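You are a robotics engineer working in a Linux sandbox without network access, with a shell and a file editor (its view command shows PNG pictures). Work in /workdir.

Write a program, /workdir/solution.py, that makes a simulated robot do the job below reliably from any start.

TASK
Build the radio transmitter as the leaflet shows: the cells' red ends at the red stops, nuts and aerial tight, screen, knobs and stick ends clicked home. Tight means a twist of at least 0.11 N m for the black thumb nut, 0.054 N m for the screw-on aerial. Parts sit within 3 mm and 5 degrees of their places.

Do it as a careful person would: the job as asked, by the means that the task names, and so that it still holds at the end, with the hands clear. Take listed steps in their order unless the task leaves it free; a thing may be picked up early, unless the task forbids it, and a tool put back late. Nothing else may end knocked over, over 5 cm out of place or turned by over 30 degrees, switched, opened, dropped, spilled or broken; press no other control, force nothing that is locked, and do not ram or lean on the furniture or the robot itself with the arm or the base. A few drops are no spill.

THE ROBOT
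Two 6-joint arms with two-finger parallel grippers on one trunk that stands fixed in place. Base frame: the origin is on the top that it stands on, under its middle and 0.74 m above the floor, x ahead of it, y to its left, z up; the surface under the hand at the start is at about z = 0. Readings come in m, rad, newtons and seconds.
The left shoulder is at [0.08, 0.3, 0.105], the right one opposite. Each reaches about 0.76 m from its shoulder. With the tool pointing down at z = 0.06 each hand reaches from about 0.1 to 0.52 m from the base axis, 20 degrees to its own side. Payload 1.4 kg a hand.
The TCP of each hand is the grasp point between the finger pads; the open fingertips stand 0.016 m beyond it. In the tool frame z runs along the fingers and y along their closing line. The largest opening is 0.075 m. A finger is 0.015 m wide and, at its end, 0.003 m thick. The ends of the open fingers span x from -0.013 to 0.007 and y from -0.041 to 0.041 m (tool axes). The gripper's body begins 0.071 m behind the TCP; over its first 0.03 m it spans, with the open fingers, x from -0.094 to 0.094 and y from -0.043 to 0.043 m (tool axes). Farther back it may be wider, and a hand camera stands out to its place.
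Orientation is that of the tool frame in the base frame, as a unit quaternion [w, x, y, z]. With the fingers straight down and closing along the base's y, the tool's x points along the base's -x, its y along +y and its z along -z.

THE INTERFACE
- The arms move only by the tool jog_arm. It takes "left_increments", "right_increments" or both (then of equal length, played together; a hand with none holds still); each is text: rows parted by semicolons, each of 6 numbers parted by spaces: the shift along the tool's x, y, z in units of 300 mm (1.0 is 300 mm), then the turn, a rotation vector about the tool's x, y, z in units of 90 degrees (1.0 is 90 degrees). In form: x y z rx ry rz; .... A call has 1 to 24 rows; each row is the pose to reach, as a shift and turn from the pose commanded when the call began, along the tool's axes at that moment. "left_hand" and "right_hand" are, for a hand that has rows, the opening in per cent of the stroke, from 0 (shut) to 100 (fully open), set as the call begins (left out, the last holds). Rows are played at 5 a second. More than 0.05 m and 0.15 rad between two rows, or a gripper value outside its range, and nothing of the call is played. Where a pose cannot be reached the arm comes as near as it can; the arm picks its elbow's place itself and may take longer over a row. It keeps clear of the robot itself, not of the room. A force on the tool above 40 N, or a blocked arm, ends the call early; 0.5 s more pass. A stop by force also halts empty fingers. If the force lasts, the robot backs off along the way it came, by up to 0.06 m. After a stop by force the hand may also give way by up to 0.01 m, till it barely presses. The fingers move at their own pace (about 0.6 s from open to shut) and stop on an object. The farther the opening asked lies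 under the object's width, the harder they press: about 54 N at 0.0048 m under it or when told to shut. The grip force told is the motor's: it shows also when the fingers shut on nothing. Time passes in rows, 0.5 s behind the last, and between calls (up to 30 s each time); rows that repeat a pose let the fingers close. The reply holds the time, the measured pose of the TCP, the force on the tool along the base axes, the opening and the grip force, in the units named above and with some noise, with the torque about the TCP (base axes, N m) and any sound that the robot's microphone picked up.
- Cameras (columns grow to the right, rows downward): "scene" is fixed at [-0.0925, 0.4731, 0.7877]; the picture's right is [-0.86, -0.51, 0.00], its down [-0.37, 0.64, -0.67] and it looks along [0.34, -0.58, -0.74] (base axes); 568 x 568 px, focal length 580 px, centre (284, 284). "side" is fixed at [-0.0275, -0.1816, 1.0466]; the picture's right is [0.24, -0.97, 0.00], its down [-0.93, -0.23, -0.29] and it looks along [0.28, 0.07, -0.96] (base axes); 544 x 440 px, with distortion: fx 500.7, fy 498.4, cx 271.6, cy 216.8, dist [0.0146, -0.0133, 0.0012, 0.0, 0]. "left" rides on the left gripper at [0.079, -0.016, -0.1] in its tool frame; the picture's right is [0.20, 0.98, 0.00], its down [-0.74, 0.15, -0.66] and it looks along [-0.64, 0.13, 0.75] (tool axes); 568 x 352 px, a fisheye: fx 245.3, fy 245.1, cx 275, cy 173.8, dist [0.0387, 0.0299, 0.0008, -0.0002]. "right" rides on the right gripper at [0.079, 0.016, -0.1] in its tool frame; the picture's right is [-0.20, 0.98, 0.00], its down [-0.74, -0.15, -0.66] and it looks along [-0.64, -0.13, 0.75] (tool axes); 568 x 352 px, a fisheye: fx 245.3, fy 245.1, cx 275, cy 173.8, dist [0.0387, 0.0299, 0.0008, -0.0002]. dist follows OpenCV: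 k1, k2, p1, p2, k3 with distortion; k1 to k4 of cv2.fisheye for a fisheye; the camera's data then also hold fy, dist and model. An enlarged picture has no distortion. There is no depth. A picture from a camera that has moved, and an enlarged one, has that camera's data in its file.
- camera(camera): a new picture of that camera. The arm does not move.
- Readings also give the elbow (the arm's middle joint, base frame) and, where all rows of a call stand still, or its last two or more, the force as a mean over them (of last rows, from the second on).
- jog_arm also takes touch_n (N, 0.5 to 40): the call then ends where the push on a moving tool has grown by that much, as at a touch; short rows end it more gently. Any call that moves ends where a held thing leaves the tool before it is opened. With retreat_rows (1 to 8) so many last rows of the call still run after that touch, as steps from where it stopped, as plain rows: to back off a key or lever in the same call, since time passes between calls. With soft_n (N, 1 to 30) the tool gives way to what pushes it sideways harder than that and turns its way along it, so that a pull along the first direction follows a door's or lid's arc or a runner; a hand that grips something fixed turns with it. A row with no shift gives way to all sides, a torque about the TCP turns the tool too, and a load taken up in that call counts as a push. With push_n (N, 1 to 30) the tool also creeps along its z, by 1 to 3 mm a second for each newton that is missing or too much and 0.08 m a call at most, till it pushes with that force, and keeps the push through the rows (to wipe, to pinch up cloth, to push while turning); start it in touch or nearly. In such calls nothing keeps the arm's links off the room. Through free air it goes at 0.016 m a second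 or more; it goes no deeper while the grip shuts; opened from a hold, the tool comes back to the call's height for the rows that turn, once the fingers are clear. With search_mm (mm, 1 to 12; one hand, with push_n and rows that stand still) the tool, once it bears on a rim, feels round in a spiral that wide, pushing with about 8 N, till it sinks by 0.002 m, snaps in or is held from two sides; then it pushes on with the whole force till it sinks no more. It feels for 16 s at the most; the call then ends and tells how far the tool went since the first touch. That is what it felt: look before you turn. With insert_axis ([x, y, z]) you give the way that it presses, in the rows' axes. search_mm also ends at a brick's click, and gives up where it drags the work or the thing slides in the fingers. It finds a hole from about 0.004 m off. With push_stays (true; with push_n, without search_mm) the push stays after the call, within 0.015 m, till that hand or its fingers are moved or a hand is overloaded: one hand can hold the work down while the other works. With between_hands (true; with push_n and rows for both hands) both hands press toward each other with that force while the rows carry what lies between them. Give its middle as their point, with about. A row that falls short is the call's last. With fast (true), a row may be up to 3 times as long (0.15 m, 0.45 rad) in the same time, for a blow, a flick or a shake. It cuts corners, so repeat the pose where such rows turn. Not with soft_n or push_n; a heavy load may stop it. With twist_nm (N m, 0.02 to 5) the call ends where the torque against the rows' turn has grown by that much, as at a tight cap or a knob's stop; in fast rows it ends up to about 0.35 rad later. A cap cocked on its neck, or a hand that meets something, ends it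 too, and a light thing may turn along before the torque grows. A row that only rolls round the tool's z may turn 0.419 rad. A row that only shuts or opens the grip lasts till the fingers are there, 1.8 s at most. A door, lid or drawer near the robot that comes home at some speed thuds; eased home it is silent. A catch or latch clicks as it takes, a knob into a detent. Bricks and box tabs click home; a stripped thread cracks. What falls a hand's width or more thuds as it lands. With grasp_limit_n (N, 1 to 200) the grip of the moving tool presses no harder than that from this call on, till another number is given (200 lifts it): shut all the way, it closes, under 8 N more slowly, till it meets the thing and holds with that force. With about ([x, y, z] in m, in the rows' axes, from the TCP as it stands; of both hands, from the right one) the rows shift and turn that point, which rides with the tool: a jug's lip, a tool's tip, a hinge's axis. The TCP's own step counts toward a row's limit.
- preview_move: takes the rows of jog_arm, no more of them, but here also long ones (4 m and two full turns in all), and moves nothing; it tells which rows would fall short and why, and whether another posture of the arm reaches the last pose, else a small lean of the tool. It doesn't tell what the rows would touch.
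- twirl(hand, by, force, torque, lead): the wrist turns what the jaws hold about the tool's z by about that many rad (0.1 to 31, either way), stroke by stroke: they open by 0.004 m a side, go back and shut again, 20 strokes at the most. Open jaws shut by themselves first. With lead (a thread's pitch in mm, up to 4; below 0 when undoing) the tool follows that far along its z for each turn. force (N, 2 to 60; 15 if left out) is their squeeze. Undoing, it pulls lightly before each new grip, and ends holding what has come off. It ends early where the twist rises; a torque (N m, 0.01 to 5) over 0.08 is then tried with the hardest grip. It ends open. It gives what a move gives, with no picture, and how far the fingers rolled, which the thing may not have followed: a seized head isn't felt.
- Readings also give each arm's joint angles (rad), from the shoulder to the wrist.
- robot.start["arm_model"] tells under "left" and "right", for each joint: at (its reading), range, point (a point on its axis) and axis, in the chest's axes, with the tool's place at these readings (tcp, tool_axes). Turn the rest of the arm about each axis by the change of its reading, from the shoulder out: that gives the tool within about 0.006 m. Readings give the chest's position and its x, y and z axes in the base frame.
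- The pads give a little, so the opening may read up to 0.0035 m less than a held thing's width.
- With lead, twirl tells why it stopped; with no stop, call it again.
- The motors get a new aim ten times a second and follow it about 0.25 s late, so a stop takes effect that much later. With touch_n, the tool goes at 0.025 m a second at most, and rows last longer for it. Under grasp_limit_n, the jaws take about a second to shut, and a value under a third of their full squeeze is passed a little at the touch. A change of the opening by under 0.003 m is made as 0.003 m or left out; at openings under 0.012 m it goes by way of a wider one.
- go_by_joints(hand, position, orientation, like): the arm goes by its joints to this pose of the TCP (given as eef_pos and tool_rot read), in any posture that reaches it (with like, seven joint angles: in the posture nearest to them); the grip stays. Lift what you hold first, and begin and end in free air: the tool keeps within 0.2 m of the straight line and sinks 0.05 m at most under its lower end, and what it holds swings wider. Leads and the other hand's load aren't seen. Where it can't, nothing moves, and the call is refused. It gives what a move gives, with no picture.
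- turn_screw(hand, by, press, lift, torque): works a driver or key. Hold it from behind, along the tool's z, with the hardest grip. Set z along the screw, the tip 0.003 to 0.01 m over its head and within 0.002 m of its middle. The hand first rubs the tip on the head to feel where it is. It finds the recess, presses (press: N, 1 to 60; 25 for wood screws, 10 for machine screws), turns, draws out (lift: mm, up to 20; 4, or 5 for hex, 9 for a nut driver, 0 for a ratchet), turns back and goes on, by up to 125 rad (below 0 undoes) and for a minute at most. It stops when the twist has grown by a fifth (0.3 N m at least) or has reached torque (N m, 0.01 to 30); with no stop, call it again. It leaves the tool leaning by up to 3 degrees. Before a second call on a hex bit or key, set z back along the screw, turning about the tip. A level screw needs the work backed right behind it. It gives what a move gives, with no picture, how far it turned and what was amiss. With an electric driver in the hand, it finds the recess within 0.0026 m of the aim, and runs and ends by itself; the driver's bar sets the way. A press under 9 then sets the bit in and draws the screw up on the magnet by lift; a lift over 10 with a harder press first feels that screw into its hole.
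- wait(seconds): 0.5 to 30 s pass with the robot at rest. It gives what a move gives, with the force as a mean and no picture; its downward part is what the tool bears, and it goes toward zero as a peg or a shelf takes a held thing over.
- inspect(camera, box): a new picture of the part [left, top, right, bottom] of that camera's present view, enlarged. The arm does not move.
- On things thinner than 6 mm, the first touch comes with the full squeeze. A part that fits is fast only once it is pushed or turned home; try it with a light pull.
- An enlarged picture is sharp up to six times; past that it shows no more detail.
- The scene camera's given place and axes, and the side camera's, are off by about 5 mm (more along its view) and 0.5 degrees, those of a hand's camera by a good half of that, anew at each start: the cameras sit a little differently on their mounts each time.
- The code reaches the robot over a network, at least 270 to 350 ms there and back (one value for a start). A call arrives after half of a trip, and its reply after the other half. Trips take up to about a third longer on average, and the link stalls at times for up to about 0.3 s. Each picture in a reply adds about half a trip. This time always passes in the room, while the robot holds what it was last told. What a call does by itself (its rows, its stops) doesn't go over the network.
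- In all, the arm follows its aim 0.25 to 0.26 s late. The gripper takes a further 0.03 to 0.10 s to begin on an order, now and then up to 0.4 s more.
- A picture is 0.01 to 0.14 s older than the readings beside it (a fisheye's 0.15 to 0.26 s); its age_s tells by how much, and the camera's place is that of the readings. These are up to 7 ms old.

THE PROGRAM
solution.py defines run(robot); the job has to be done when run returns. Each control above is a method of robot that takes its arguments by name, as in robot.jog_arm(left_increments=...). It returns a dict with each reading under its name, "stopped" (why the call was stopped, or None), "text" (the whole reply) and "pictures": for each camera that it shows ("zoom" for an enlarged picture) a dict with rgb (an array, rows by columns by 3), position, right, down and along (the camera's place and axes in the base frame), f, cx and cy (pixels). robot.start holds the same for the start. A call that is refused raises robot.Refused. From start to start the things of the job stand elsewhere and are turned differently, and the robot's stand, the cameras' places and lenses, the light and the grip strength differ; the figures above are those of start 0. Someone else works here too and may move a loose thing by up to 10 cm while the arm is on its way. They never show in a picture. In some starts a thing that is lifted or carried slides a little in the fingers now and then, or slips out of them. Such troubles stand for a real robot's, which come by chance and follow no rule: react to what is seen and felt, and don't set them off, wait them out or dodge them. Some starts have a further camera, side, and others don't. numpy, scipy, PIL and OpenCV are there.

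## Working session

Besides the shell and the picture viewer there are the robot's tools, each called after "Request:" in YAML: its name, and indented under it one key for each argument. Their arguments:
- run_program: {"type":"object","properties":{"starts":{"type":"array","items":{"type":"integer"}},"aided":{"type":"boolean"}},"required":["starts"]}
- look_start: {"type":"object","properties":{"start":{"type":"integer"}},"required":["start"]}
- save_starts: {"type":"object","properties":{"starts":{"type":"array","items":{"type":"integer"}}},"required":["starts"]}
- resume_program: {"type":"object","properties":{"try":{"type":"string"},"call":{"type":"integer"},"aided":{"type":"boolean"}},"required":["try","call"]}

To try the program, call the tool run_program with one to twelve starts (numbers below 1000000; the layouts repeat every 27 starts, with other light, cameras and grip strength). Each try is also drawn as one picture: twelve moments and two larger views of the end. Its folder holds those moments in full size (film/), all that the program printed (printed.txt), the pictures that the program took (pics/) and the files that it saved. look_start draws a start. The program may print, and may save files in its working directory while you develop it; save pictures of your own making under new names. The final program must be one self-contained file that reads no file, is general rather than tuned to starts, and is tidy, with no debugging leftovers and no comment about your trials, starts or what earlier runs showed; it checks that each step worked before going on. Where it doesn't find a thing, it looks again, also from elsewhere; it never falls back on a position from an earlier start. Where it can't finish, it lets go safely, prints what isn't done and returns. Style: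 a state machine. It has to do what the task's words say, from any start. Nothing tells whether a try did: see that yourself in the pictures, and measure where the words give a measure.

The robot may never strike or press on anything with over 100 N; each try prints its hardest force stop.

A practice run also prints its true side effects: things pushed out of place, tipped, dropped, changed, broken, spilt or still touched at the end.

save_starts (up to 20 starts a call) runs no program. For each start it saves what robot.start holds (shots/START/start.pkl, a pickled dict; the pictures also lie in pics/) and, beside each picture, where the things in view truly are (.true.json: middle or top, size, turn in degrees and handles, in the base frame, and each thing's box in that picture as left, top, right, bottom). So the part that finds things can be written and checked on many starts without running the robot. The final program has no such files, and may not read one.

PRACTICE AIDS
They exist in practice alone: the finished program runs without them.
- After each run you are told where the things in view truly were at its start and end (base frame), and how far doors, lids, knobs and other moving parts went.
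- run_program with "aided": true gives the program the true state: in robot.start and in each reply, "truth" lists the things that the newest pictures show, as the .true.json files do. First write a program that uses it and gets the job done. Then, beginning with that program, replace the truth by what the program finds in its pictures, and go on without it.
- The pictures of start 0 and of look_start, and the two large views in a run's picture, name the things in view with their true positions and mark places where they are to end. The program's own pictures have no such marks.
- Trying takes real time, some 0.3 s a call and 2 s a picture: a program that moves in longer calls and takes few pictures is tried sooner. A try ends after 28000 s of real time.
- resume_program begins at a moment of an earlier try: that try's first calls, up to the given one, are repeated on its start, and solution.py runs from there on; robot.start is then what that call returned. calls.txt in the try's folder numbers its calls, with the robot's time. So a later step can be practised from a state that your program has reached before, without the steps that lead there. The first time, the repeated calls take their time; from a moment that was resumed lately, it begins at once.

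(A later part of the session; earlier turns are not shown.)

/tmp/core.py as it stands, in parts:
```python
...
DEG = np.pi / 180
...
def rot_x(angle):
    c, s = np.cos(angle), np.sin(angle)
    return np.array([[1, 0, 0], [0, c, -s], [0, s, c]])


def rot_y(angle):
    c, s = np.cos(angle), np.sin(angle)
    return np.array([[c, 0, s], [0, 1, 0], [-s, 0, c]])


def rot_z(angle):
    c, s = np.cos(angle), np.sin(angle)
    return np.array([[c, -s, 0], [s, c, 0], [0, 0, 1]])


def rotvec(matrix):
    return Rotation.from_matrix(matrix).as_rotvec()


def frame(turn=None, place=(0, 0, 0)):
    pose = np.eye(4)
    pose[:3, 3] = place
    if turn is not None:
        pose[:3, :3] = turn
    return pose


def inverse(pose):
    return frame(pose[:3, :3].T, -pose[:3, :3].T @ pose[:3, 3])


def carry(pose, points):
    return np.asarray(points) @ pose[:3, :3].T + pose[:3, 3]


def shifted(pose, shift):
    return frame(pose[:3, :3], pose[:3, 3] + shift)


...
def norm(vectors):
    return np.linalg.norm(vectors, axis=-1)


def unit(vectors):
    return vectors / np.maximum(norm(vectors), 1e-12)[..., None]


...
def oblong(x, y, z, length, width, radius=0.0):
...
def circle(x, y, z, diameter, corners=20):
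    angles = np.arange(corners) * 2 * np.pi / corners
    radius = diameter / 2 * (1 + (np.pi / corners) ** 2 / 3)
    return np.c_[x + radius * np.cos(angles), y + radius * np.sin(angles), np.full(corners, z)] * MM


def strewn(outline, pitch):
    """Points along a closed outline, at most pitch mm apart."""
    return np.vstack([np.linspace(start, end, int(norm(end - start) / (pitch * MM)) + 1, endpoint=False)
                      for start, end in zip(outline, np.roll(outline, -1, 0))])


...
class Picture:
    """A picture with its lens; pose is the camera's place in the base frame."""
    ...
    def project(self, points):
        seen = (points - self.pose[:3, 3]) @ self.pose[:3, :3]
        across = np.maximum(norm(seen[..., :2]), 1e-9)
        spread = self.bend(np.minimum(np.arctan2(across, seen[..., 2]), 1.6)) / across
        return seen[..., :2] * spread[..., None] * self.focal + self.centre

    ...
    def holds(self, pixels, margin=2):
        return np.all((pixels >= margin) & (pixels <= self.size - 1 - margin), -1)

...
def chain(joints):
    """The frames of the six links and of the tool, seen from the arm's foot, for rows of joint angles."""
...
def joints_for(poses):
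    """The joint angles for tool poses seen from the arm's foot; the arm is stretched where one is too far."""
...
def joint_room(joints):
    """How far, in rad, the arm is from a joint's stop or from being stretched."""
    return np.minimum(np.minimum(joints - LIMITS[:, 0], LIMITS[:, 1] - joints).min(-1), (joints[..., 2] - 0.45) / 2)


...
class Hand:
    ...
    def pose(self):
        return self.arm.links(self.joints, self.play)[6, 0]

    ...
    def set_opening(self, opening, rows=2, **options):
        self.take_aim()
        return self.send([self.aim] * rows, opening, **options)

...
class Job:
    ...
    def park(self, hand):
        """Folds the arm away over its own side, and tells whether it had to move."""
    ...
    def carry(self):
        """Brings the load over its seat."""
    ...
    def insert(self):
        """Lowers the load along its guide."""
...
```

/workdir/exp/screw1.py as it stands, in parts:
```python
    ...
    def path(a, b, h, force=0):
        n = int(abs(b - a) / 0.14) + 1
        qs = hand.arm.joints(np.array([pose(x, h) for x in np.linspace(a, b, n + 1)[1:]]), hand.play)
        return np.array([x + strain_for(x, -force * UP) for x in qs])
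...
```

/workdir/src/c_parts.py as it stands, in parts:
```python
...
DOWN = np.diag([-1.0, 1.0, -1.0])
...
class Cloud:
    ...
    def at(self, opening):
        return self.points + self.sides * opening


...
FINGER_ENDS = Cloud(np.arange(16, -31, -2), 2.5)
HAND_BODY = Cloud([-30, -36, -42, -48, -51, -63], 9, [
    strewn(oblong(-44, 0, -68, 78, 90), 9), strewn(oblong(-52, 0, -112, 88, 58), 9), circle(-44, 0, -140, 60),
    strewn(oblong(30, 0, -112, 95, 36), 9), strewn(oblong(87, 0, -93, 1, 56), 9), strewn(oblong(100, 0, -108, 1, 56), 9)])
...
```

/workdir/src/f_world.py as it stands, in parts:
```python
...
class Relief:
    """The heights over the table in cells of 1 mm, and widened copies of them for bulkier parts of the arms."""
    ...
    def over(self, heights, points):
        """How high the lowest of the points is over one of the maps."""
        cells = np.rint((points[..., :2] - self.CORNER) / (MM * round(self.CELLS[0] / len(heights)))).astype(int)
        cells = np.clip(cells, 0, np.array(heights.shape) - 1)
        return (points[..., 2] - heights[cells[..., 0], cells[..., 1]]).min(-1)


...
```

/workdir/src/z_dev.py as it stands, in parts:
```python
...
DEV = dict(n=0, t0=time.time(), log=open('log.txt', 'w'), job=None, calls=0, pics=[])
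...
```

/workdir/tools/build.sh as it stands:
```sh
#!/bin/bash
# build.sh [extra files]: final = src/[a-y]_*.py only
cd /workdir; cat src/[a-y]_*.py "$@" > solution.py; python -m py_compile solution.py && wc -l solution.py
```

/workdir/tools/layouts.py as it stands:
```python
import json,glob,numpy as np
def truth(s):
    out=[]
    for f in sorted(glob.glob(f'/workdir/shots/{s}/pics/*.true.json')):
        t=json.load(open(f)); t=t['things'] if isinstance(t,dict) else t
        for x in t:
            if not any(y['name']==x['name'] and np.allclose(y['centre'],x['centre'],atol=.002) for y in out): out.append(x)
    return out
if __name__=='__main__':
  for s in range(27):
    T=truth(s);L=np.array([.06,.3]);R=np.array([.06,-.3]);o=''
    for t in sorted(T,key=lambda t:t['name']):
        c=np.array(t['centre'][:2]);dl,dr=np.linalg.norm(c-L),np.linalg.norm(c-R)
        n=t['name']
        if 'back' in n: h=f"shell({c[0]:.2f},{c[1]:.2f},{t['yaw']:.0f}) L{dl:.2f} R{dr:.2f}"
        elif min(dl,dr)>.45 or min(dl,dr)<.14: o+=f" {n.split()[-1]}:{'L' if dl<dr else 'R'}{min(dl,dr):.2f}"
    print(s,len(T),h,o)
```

View /workdir/view/m.jpg

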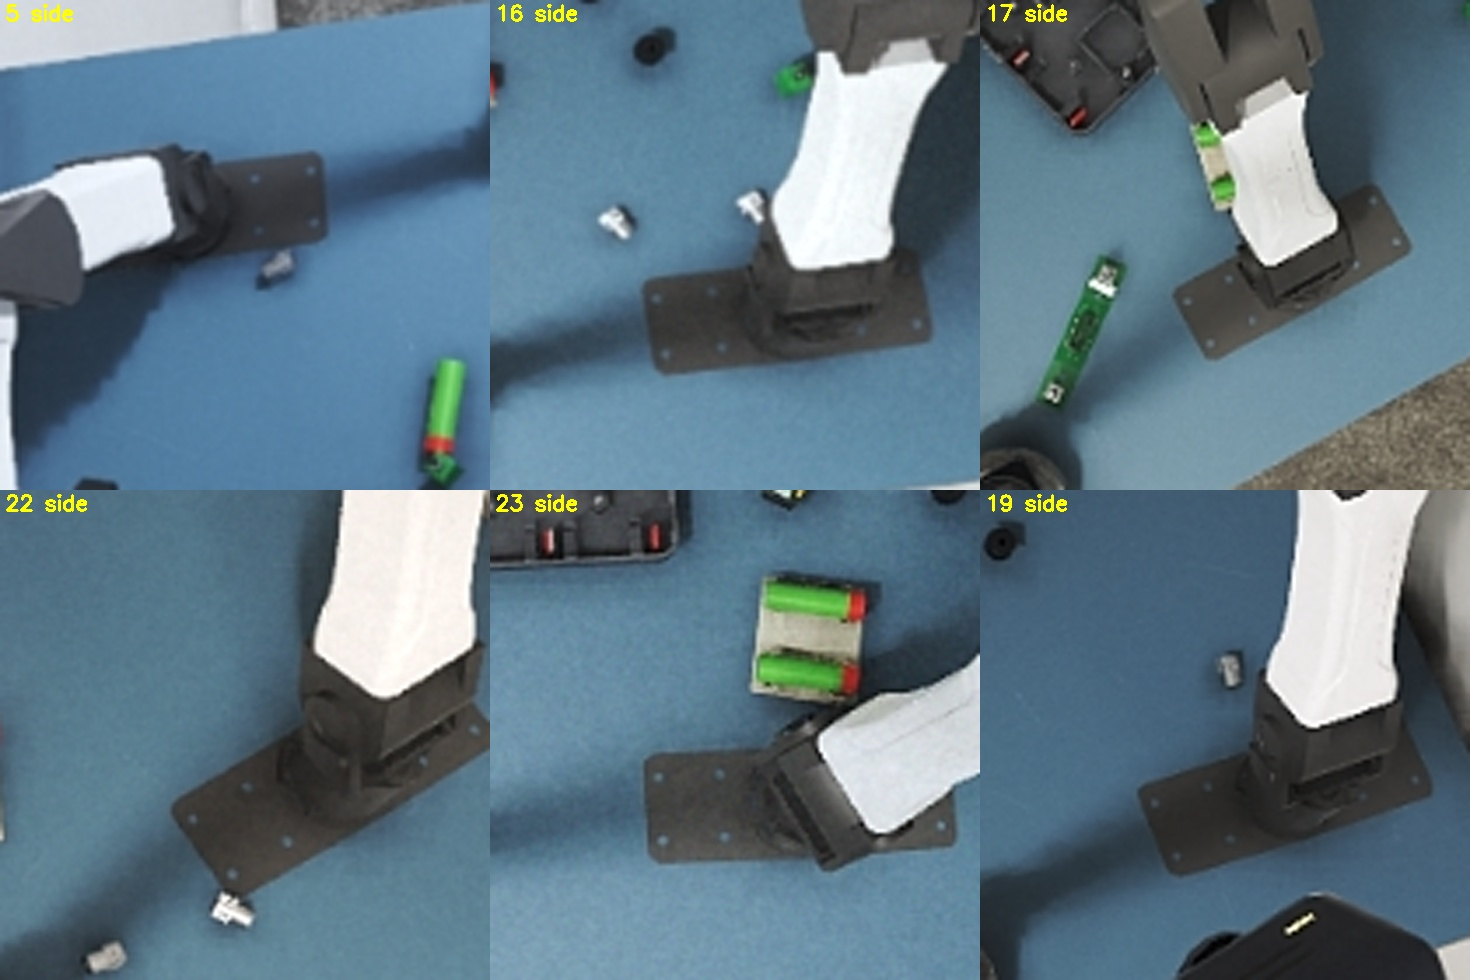

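```bash
cd /workdir && export OMP_NUM_THREADS=1 OPENBLAS_NUM_THREADS=1 && python - <<'E'
import sys,pickle;sys.path.insert(0,'/workdir/tools')
from layouts import truth
import numpy as np
H=[]
for n in range(27):
    for t in truth(n):
        c=np.array(t['centre'][:2])
        if np.linalg.norm(c-[.06,-.3])<.115 and ('end' in t['name'] or 'cell' in t['name']): H.append((n,t['name'],t['centre'],t['yaw']))
pickle.dump(H,open('hard.pkl','wb'));print(H)
E
cat > exp/probe_hard.py <<'E'

def _probe(self):
    out = []; robot = self.body.robot; t0 = time.time()
    for h in self.body.hands: self.park(h); h.set_opening(0.026)
    relief = self.chart.relief([]); relief = Relief(self.chart.post, self.chart.plates * (self.chart.plates > .1) + self.chart.plates * 0.5 * (self.chart.plates < .1), [])
    mine = int(os.getcwd().split('start')[-1]) % 4
    for n, name, centre, yaw in pickle.load(open('/workdir/hard.pkl', 'rb'))[mine::4]:
        for hand in self.body.hands:
            for off, flip, lean, tilt in itertools.product((0, 25, -25, 50, -50, 90, 70, -70), (0, 180), (0, 20, -20, 38, -38, -50), (0, 15, -15)):
                if tilt and off: continue
                turn = rot_z((yaw + off + flip) * DEG) @ DOWN @ rot_x(tilt * DEG) @ rot_y(lean * DEG)
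                goal = frame(turn, centre) @ frame(None, [0, 0, -0.013])
                goal[2, 3] += max(0, 0.0012 - carry(goal, FINGER_ENDS.at(0.026))[:, 2].min())
                q = joints_for(shifted(goal, -hand.foot))
                if joint_room(q) < 0.03: continue
                pts = carry(goal, np.vstack([FINGER_ENDS.at(.026), HAND_BODY.at(.026)]))
                if relief.over(relief.exact, pts) < 0: continue
                poses = np.array([shifted(p, hand.foot) for p in chain(np.linspace(hand.joints, q, 5)[1:])[6]])
                steps = inverse(hand.reading) @ poses
                rows = ";".join(" ".join(f"{x:.6f}" for x in np.r_[s[:3, 3] / 0.3, rotvec(s[:3, :3]) / (np.pi / 2)]) for s in steps)
                try: text = robot.preview_move(**{hand.name + '_increments': rows})['text']
                except Exception as e: text = 'REFUSED ' + str(e)
                out.append((n, name, hand.name, off, flip, lean, tilt, goal, q, text))
    pickle.dump(out, open('probe.pkl', 'wb')); print(len(out), time.time() - t0)
DEV['first'] = lambda j: (lambda: _probe(j))
E
bash tools/build.sh src/z_dev.py exp/probe_hard.py
```

```text
[(0, 'green round cell', [0.152, -0.281, 0.009], 106.0), (1, 'silver stick end', [0.119, -0.233, 0.007], -80.0), (5, 'silver stick end', [0.111, -0.235, 0.007], -67.0), (7, 'silver stick end', [0.138, -0.219, 0.007], -53.0), (16, 'silver stick end', [0.135, -0.289, 0.007], -156.0), (17, 'green round cell', [0.144, -0.305, 0.013], -102.0), (19, 'silver stick end', [0.151, -0.295, 0.007], 172.0), (20, 'green round cell', [0.158, -0.27, 0.009], 120.0), (22, 'silver stick end', [0.022, -0.194, 0.007], -149.0), (23, 'green round cell', [0.141, -0.311, 0.013], -101.0), (26, 'silver stick end', [0.155, -0.258, 0.011], -123.0)]
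2310 solution.py
```

Request:
run_program:
  starts: [8,13,14,15]
  aided: true

```text
start 8: the program ran to its end; ended at 37 s after 75 calls; force stops 0; side effects: none; picture: runs/014_start8/film.png
truly, at the start (base frame, m): transmitter back shell middle [0.233, 0.154, 0.026], turned 44.0 degrees; transmitter face shell middle [0.407, 0.366, 0.019], turned -1.0 degrees; main board middle [0.395, 0.508, 0.019], turned -170.0 degrees; radio module middle [0.16, -0.06, 0.023], turned 128.0 degrees; red stick gimbal middle [0.429, 0.197, 0.025], turned -15.0 degrees; toggle unit middle [0.228, -0.115, 0.026], turned -23.0 degrees; green round cell middle [0.233, -0.006, 0.013], turned -95.0 degrees; blue stick gimbal middle [0.28, 0.496, 0.025], turned -117.0 degrees; toggle unit middle [0.251, -0.308, 0.026], turned 5.0 degrees; green round cell middle [0.281, -0.009, 0.013], turned -95.0 degrees; display screen middle [0.446, 0.129, 0.01], turned -7.0 degrees; black thumb nut middle [0.273, -0.127, 0.009], turned 6.0 degrees; silver stick end middle [0.28, -0.177, 0.007], turned 48.0 degrees; yellow knob middle [0.415, -0.009, 0.008], turned 37.0 degrees; black thumb nut middle [0.355, -0.155, 0.009], turned -119.0 degrees; silver stick end middle [0.217, -0.262, 0.007], turned -130.0 degrees
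truly, at the end (base frame, m): transmitter back shell middle [0.233, 0.154, 0.026], turned 44.0 degrees; transmitter face shell middle [0.407, 0.366, 0.019], turned -1.0 degrees; main board middle [0.395, 0.508, 0.019], turned -170.0 degrees; radio module middle [0.16, -0.06, 0.023], turned 128.0 degrees; red stick gimbal middle [0.429, 0.197, 0.025], turned -15.0 degrees; toggle unit middle [0.228, -0.115, 0.026], turned -23.0 degrees; green round cell middle [0.233, -0.006, 0.013], turned -95.0 degrees; blue stick gimbal middle [0.28, 0.496, 0.025], turned -117.0 degrees; toggle unit middle [0.251, -0.308, 0.026], turned 5.0 degrees; green round cell middle [0.281, -0.009, 0.013], turned -95.0 degrees; display screen middle [0.446, 0.129, 0.01], turned -7.0 degrees; black thumb nut middle [0.273, -0.127, 0.009], turned 6.0 degrees; silver stick end middle [0.28, -0.177, 0.007], turned 48.0 degrees; yellow knob middle [0.415, -0.009, 0.008], turned 37.0 degrees; black thumb nut middle [0.355, -0.155, 0.009], turned -119.0 degrees; silver stick end middle [0.217, -0.262, 0.007], turned -130.0 degrees
69 38.42596793174744

start 13: the program ran to its end; ended at 38 s after 89 calls; force stops 0; side effects: none; picture: runs/014_start13/film.png
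truly, at the start (base frame, m): transmitter back shell middle [0.202, -0.159, 0.026], turned -160.0 degrees; transmitter face shell middle [0.42, -0.079, 0.019], turned -71.0 degrees; main board middle [0.271, 0.115, 0.019], turned -49.0 degrees; radio module middle [0.381, -0.218, 0.023], turned -161.0 degrees; red stick gimbal middle [0.483, 0.1, 0.025], turned 76.0 degrees; toggle unit middle [0.498, -0.432, 0.026], turned -161.0 degrees; green round cell middle [0.239, -0.315, 0.013], turned 100.0 degrees; blue stick gimbal middle [0.12, -0.009, 0.025], turned -179.0 degrees; toggle unit middle [0.247, -0.579, 0.026], turned -106.0 degrees; green round cell middle [0.332, -0.467, 0.009], turned -143.0 degrees; display screen middle [0.461, -0.232, 0.01], turned 28.0 degrees; black thumb nut middle [0.421, -0.539, 0.009], turned 165.0 degrees; silver stick end middle [0.161, -0.519, 0.007], turned 128.0 degrees; yellow knob middle [0.335, -0.318, 0.008], turned -137.0 degrees; black thumb nut middle [0.262, -0.637, 0.009], turned 175.0 degrees; silver stick end middle [0.077, -0.539, 0.007], turned 157.0 degrees
truly, at the end (base frame, m): transmitter back shell middle [0.202, -0.159, 0.026], turned -160.0 degrees; transmitter face shell middle [0.42, -0.079, 0.019], turned -71.0 degrees; main board middle [0.271, 0.115, 0.019], turned -49.0 degrees; radio module middle [0.381, -0.218, 0.023], turned -161.0 degrees; red stick gimbal middle [0.483, 0.1, 0.025], turned 76.0 degrees; toggle unit middle [0.498, -0.432, 0.026], turned -161.0 degrees; green round cell middle [0.239, -0.315, 0.013], turned 100.0 degrees; blue stick gimbal middle [0.12, -0.009, 0.025], turned -179.0 degrees; toggle unit middle [0.247, -0.579, 0.026], turned -106.0 degrees; green round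 cell middle [0.332, -0.467, 0.009], turned -143.0 degrees; display screen middle [0.461, -0.232, 0.01], turned 28.0 degrees; black thumb nut middle [0.421, -0.539, 0.009], turned 165.0 degrees; silver stick end middle [0.161, -0.519, 0.007], turned 128.0 degrees; yellow knob middle [0.335, -0.318, 0.008], turned -137.0 degrees; black thumb nut middle [0.262, -0.637, 0.009], turned 175.0 degrees; silver stick end middle [0.077, -0.539, 0.007], turned 157.0 degrees
83 41.15461587905884

start 14: the program ran to its end; ended at 40 s after 105 calls; force stops 0; side effects: none; picture: runs/014_start14/film.png
truly, at the start (base frame, m): transmitter back shell middle [0.171, 0.134, 0.026], turned -14.0 degrees; transmitter face shell middle [0.274, 0.333, 0.019], turned 81.0 degrees; main board middle [0.288, 0.585, 0.019], turned 131.0 degrees; radio module middle [0.446, 0.086, 0.023], turned -27.0 degrees; red stick gimbal middle [0.435, 0.524, 0.025], turned -123.0 degrees; toggle unit middle [0.372, 0.104, 0.026], turned 176.0 degrees; green round cell middle [0.236, -0.125, 0.009], turned 168.0 degrees; blue stick gimbal middle [0.412, 0.44, 0.025], turned -144.0 degrees; toggle unit middle [0.217, -0.181, 0.026], turned 110.0 degrees; green round cell middle [0.266, -0.012, 0.013], turned -96.0 degrees; display screen middle [0.345, -0.006, 0.01], turned -86.0 degrees; black thumb nut middle [0.48, -0.056, 0.009], turned -61.0 degrees; silver stick end middle [0.193, -0.243, 0.007], turned 160.0 degrees; yellow knob middle [0.393, 0.141, 0.008], turned -142.0 degrees; black thumb nut middle [0.468, -0.103, 0.009], turned 91.0 degrees; silver stick end middle [0.32, -0.331, 0.007], turned -29.0 degrees
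truly, at the end (base frame, m): transmitter back shell middle [0.171, 0.134, 0.026], turned -14.0 degrees; transmitter face shell middle [0.274, 0.333, 0.019], turned 81.0 degrees; main board middle [0.288, 0.585, 0.019], turned 131.0 degrees; radio module middle [0.446, 0.086, 0.023], turned -27.0 degrees; red stick gimbal middle [0.435, 0.524, 0.025], turned -123.0 degrees; toggle unit middle [0.372, 0.104, 0.026], turned 176.0 degrees; green round cell middle [0.236, -0.125, 0.009], turned 168.0 degrees; blue stick gimbal middle [0.412, 0.44, 0.025], turned -144.0 degrees; toggle unit middle [0.217, -0.181, 0.026], turned 110.0 degrees; green round cell middle [0.266, -0.012, 0.013], turned -96.0 degrees; display screen middle [0.345, -0.006, 0.01], turned -86.0 degrees; black thumb nut middle [0.48, -0.056, 0.009], turned -61.0 degrees; silver stick end middle [0.193, -0.243, 0.007], turned 160.0 degrees; yellow knob middle [0.393, 0.141, 0.008], turned -142.0 degrees; black thumb nut middle [0.468, -0.103, 0.009], turned 91.0 degrees; silver stick end middle [0.32, -0.331, 0.007], turned -29.0 degrees
99 44.56412887573242

start 15: the program ran to its end; ended at 50 s after 128 calls; force stops 0; side effects: none; picture: runs/014_start15/film.png
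truly, at the start (base frame, m): transmitter back shell middle [0.187, 0.13, 0.026], turned 24.0 degrees; transmitter face shell middle [0.419, 0.337, 0.019], turned 94.0 degrees; main board middle [0.382, 0.577, 0.019], turned 164.0 degrees; radio module middle [0.158, -0.171, 0.023], turned -13.0 degrees; red stick gimbal middle [0.375, 0.068, 0.025], turned -119.0 degrees; toggle unit middle [0.472, 0.121, 0.026], turned -47.0 degrees; green round cell middle [0.243, -0.05, 0.013], turned -103.0 degrees; blue stick gimbal middle [0.222, 0.477, 0.025], turned 176.0 degrees; toggle unit middle [0.174, -0.012, 0.026], turned -95.0 degrees; green round cell middle [0.29, -0.061, 0.013], turned -103.0 degrees; display screen middle [0.375, -0.008, 0.01], turned -122.0 degrees; black thumb nut middle [0.42, -0.15, 0.009], turned -9.0 degrees; silver stick end middle [0.154, -0.074, 0.007], turned 113.0 degrees; yellow knob middle [0.463, 0.047, 0.008], turned 57.0 degrees; black thumb nut middle [0.387, -0.208, 0.009], turned -12.0 degrees; silver stick end middle [0.355, -0.288, 0.007], turned -173.0 degrees
truly, at the end (base frame, m): transmitter back shell middle [0.187, 0.13, 0.026], turned 24.0 degrees; transmitter face shell middle [0.419, 0.337, 0.019], turned 94.0 degrees; main board middle [0.382, 0.577, 0.019], turned 164.0 degrees; radio module middle [0.158, -0.171, 0.023], turned -13.0 degrees; red stick gimbal middle [0.375, 0.068, 0.025], turned -119.0 degrees; toggle unit middle [0.472, 0.121, 0.026], turned -47.0 degrees; green round cell middle [0.243, -0.05, 0.013], turned -103.0 degrees; blue stick gimbal middle [0.222, 0.477, 0.025], turned 176.0 degrees; toggle unit middle [0.174, -0.012, 0.026], turned -95.0 degrees; green round cell middle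 [0.29, -0.061, 0.013], turned -103.0 degrees; display screen middle [0.375, -0.008, 0.01], turned -122.0 degrees; black thumb nut middle [0.42, -0.15, 0.009], turned -9.0 degrees; silver stick end middle [0.154, -0.074, 0.007], turned 113.0 degrees; yellow knob middle [0.463, 0.047, 0.008], turned 57.0 degrees; black thumb nut middle [0.387, -0.208, 0.009], turned -12.0 degrees; silver stick end middle [0.355, -0.288, 0.007], turned -173.0 degrees
122 54.65166783332825
```

```bash
cd /workdir && export OMP_NUM_THREADS=1 OPENBLAS_NUM_THREADS=1 && python - <<'E'
import pickle,glob,collections,re
out=sum((pickle.load(open(f,'rb')) for f in glob.glob('runs/014_*/probe.pkl')),[])
print(collections.Counter(re.sub(r'[-\d.]+','N',o[-1])[:150] for o in out).most_common(5))
for n in sorted({o[0] for o in out}):
    for h in('left','right'):
        s=[o for o in out if o[0]==n and o[2]==h]
        ok=[o for o in s if 'no clear' not in o[-1]]
        print(n,s and s[0][1][-4:],h[0],len(ok),'/',len(s),' '.join('%d/%d%s'%(o[3],o[5],'t%d'%o[6] if o[6] else '') for o in ok)[:230])
E
```

```text
[("right hand would fall short: row N (row N: the arm would meet the robot's body; short by N m and N rad; no clear posture reaches the last pose from he", 165), ('every row is in reach', 153), ('left hand would fall short: row N (row N: the arm would meet the other arm; short by N m and N rad; no clear posture reaches the last pose from here; ', 28), ("left hand would fall short: row N (row N: the arm would meet the robot's body; short by N m and N rad; no clear posture reaches the last pose from her", 21), ('left hand would fall short: row N (row N: joint N at its end (N is at the shoulder); short by N m and N rad; no clear posture reaches the last pose fr', 2)]
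0 cell l 3 / 8 0/-38t15 0/-50t15 -50/-50
0 cell r 15 / 34 0/0t-15 0/20t-15 0/-20t-15 0/0t15 0/20t15 0/-20t15 0/38 25/20 25/38 -25/20 50/38 -50/38 90/38 70/38 -70/38
1  end l 3 / 12 -50/-50 -70/-50 -70/38
1  end r 6 / 24 50/38 -50/38 90/38 70/20 70/38 -70/38
5  end l 2 / 2 90/38 90/-50
5  end r 4 / 6 50/20 50/38 90/38 70/38
7  end l 12 / 24 0/-20t15 0/-38t15 -25/-38 -25/-50 -50/-38 -50/-50 90/20 90/38 90/-38 90/-50 -70/-38 -70/-50
7  end r 26 / 47 0/0 0/0t15 0/20 0/20t15 0/-20t15 0/38 0/0t-15 0/20t-15 0/-20 0/-20t-15 0/-38t-15 25/0 25/20 25/38 -25/0 -25/20 -25/38 50/0 50/20 50/38 -50/38 90/20 90/38 70/20 70/38 -70/38
16  end l 1 / 2 0/-50t-15
16  end r 4 / 13 -25/38 -50/38 90/38 -70/38
17 cell l 1 / 3 0/-50t15
17 cell r 6 / 21 0/20t-15 25/38 50/38 90/38 70/38 -70/38
19  end l 2 / 8 50/-50 50/38
19  end r 9 / 28 0/20t15 0/38 25/38 -25/38 50/38 -50/20 -50/38 90/20 -70/38
20 cell l 5 / 10 0/-38t15 0/-50t15 -25/-50 -50/-50 -70/-50
20 cell r 22 / 41 0/0t-15 0/-20t-15 0/0t15 0/20 0/20t15 0/20t-15 0/-20t15 0/38 0/-38t15 25/0 25/20 25/38 -25/0 -25/20 -25/38 -25/38 50/20 50/38 -50/38 90/38 70/38 -70/38
22  end l 0 / 7 
22  end r 1 / 5 -70/38
23 cell l 1 / 2 0/-50t15
23 cell r 5 / 21 0/20t-15 25/38 50/38 90/38 70/38
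26  end l 8 / 13 0/-38 0/-50 0/-50t15 0/-50t-15 25/-50 -25/38 50/-38 50/-50
26  end r 18 / 42 0/20t-15 0/38 25/0 25/38 -25/38 50/38 50/0 50/20 50/38 -50/20 -50/38 90/0 90/20 90/38 70/20 70/38 -70/20 -70/38
```

```bash
cd /workdir && export OMP_NUM_THREADS=1 OPENBLAS_NUM_THREADS=1 && cat src/[a-y]_*.py > /tmp/core.py && python - <<'E'
import pickle,glob,sys
sys.path.insert(0,'/tmp')
from core import *
c=[]
for f in sorted(glob.glob('runs/011_*/fits/*.pkl')):
    d=pickle.load(open(f,'rb'))
    if d['state'][0] in('wake',): continue
    p=Picture(d['data']);p.pose=d['pose']
    for s in(1,-1):
        pts=np.array([[.097,s*.199,0],[.097,s*.25,0],[.023,s*.199,0]])
        if p.holds(p.project(pts),20).all(): c.append((p.focal[0]/norm(pts[0]-p.pose[:3,3])*np.sqrt(1-unit(p.pose[:3,3]-pts[0])[2]**2),f,s))
c.sort(reverse=True);ims=[]
for w,f,s in c[:3]:
    d=pickle.load(open(f,'rb'));p=Picture(d['data']);p.pose=d['pose'];im=(255*(p.rgb/255.)**.6).astype(np.uint8)
    u,v=np.clip(p.project(np.array([.07,s*.23,0])).astype(int),120,p.size-120);im=cv2.resize(im[v-120:v+120,u-120:u+120],(480,480),interpolation=cv2.INTER_CUBIC)
    for z,col in((0,(255,0,0)),(20,(255,255,0))):
        for a,b in (p.project(strewn(oblong(60,s*300,z,72,200),5))-[u-120,v-120]+.5)*2: cv2.circle(im,(int(a),int(b)),1,col,-1)
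    ims.append(im);print(f,w)
cv2.imwrite('view/m.jpg',np.hstack(ims)[...,::-1])
E
```

```text
runs/011_start15/fits/142.pkl 4924.6240041094725
runs/011_start15/fits/072.pkl 2635.613169797296
runs/011_start10/fits/082.pkl 2067.7882191652457
```

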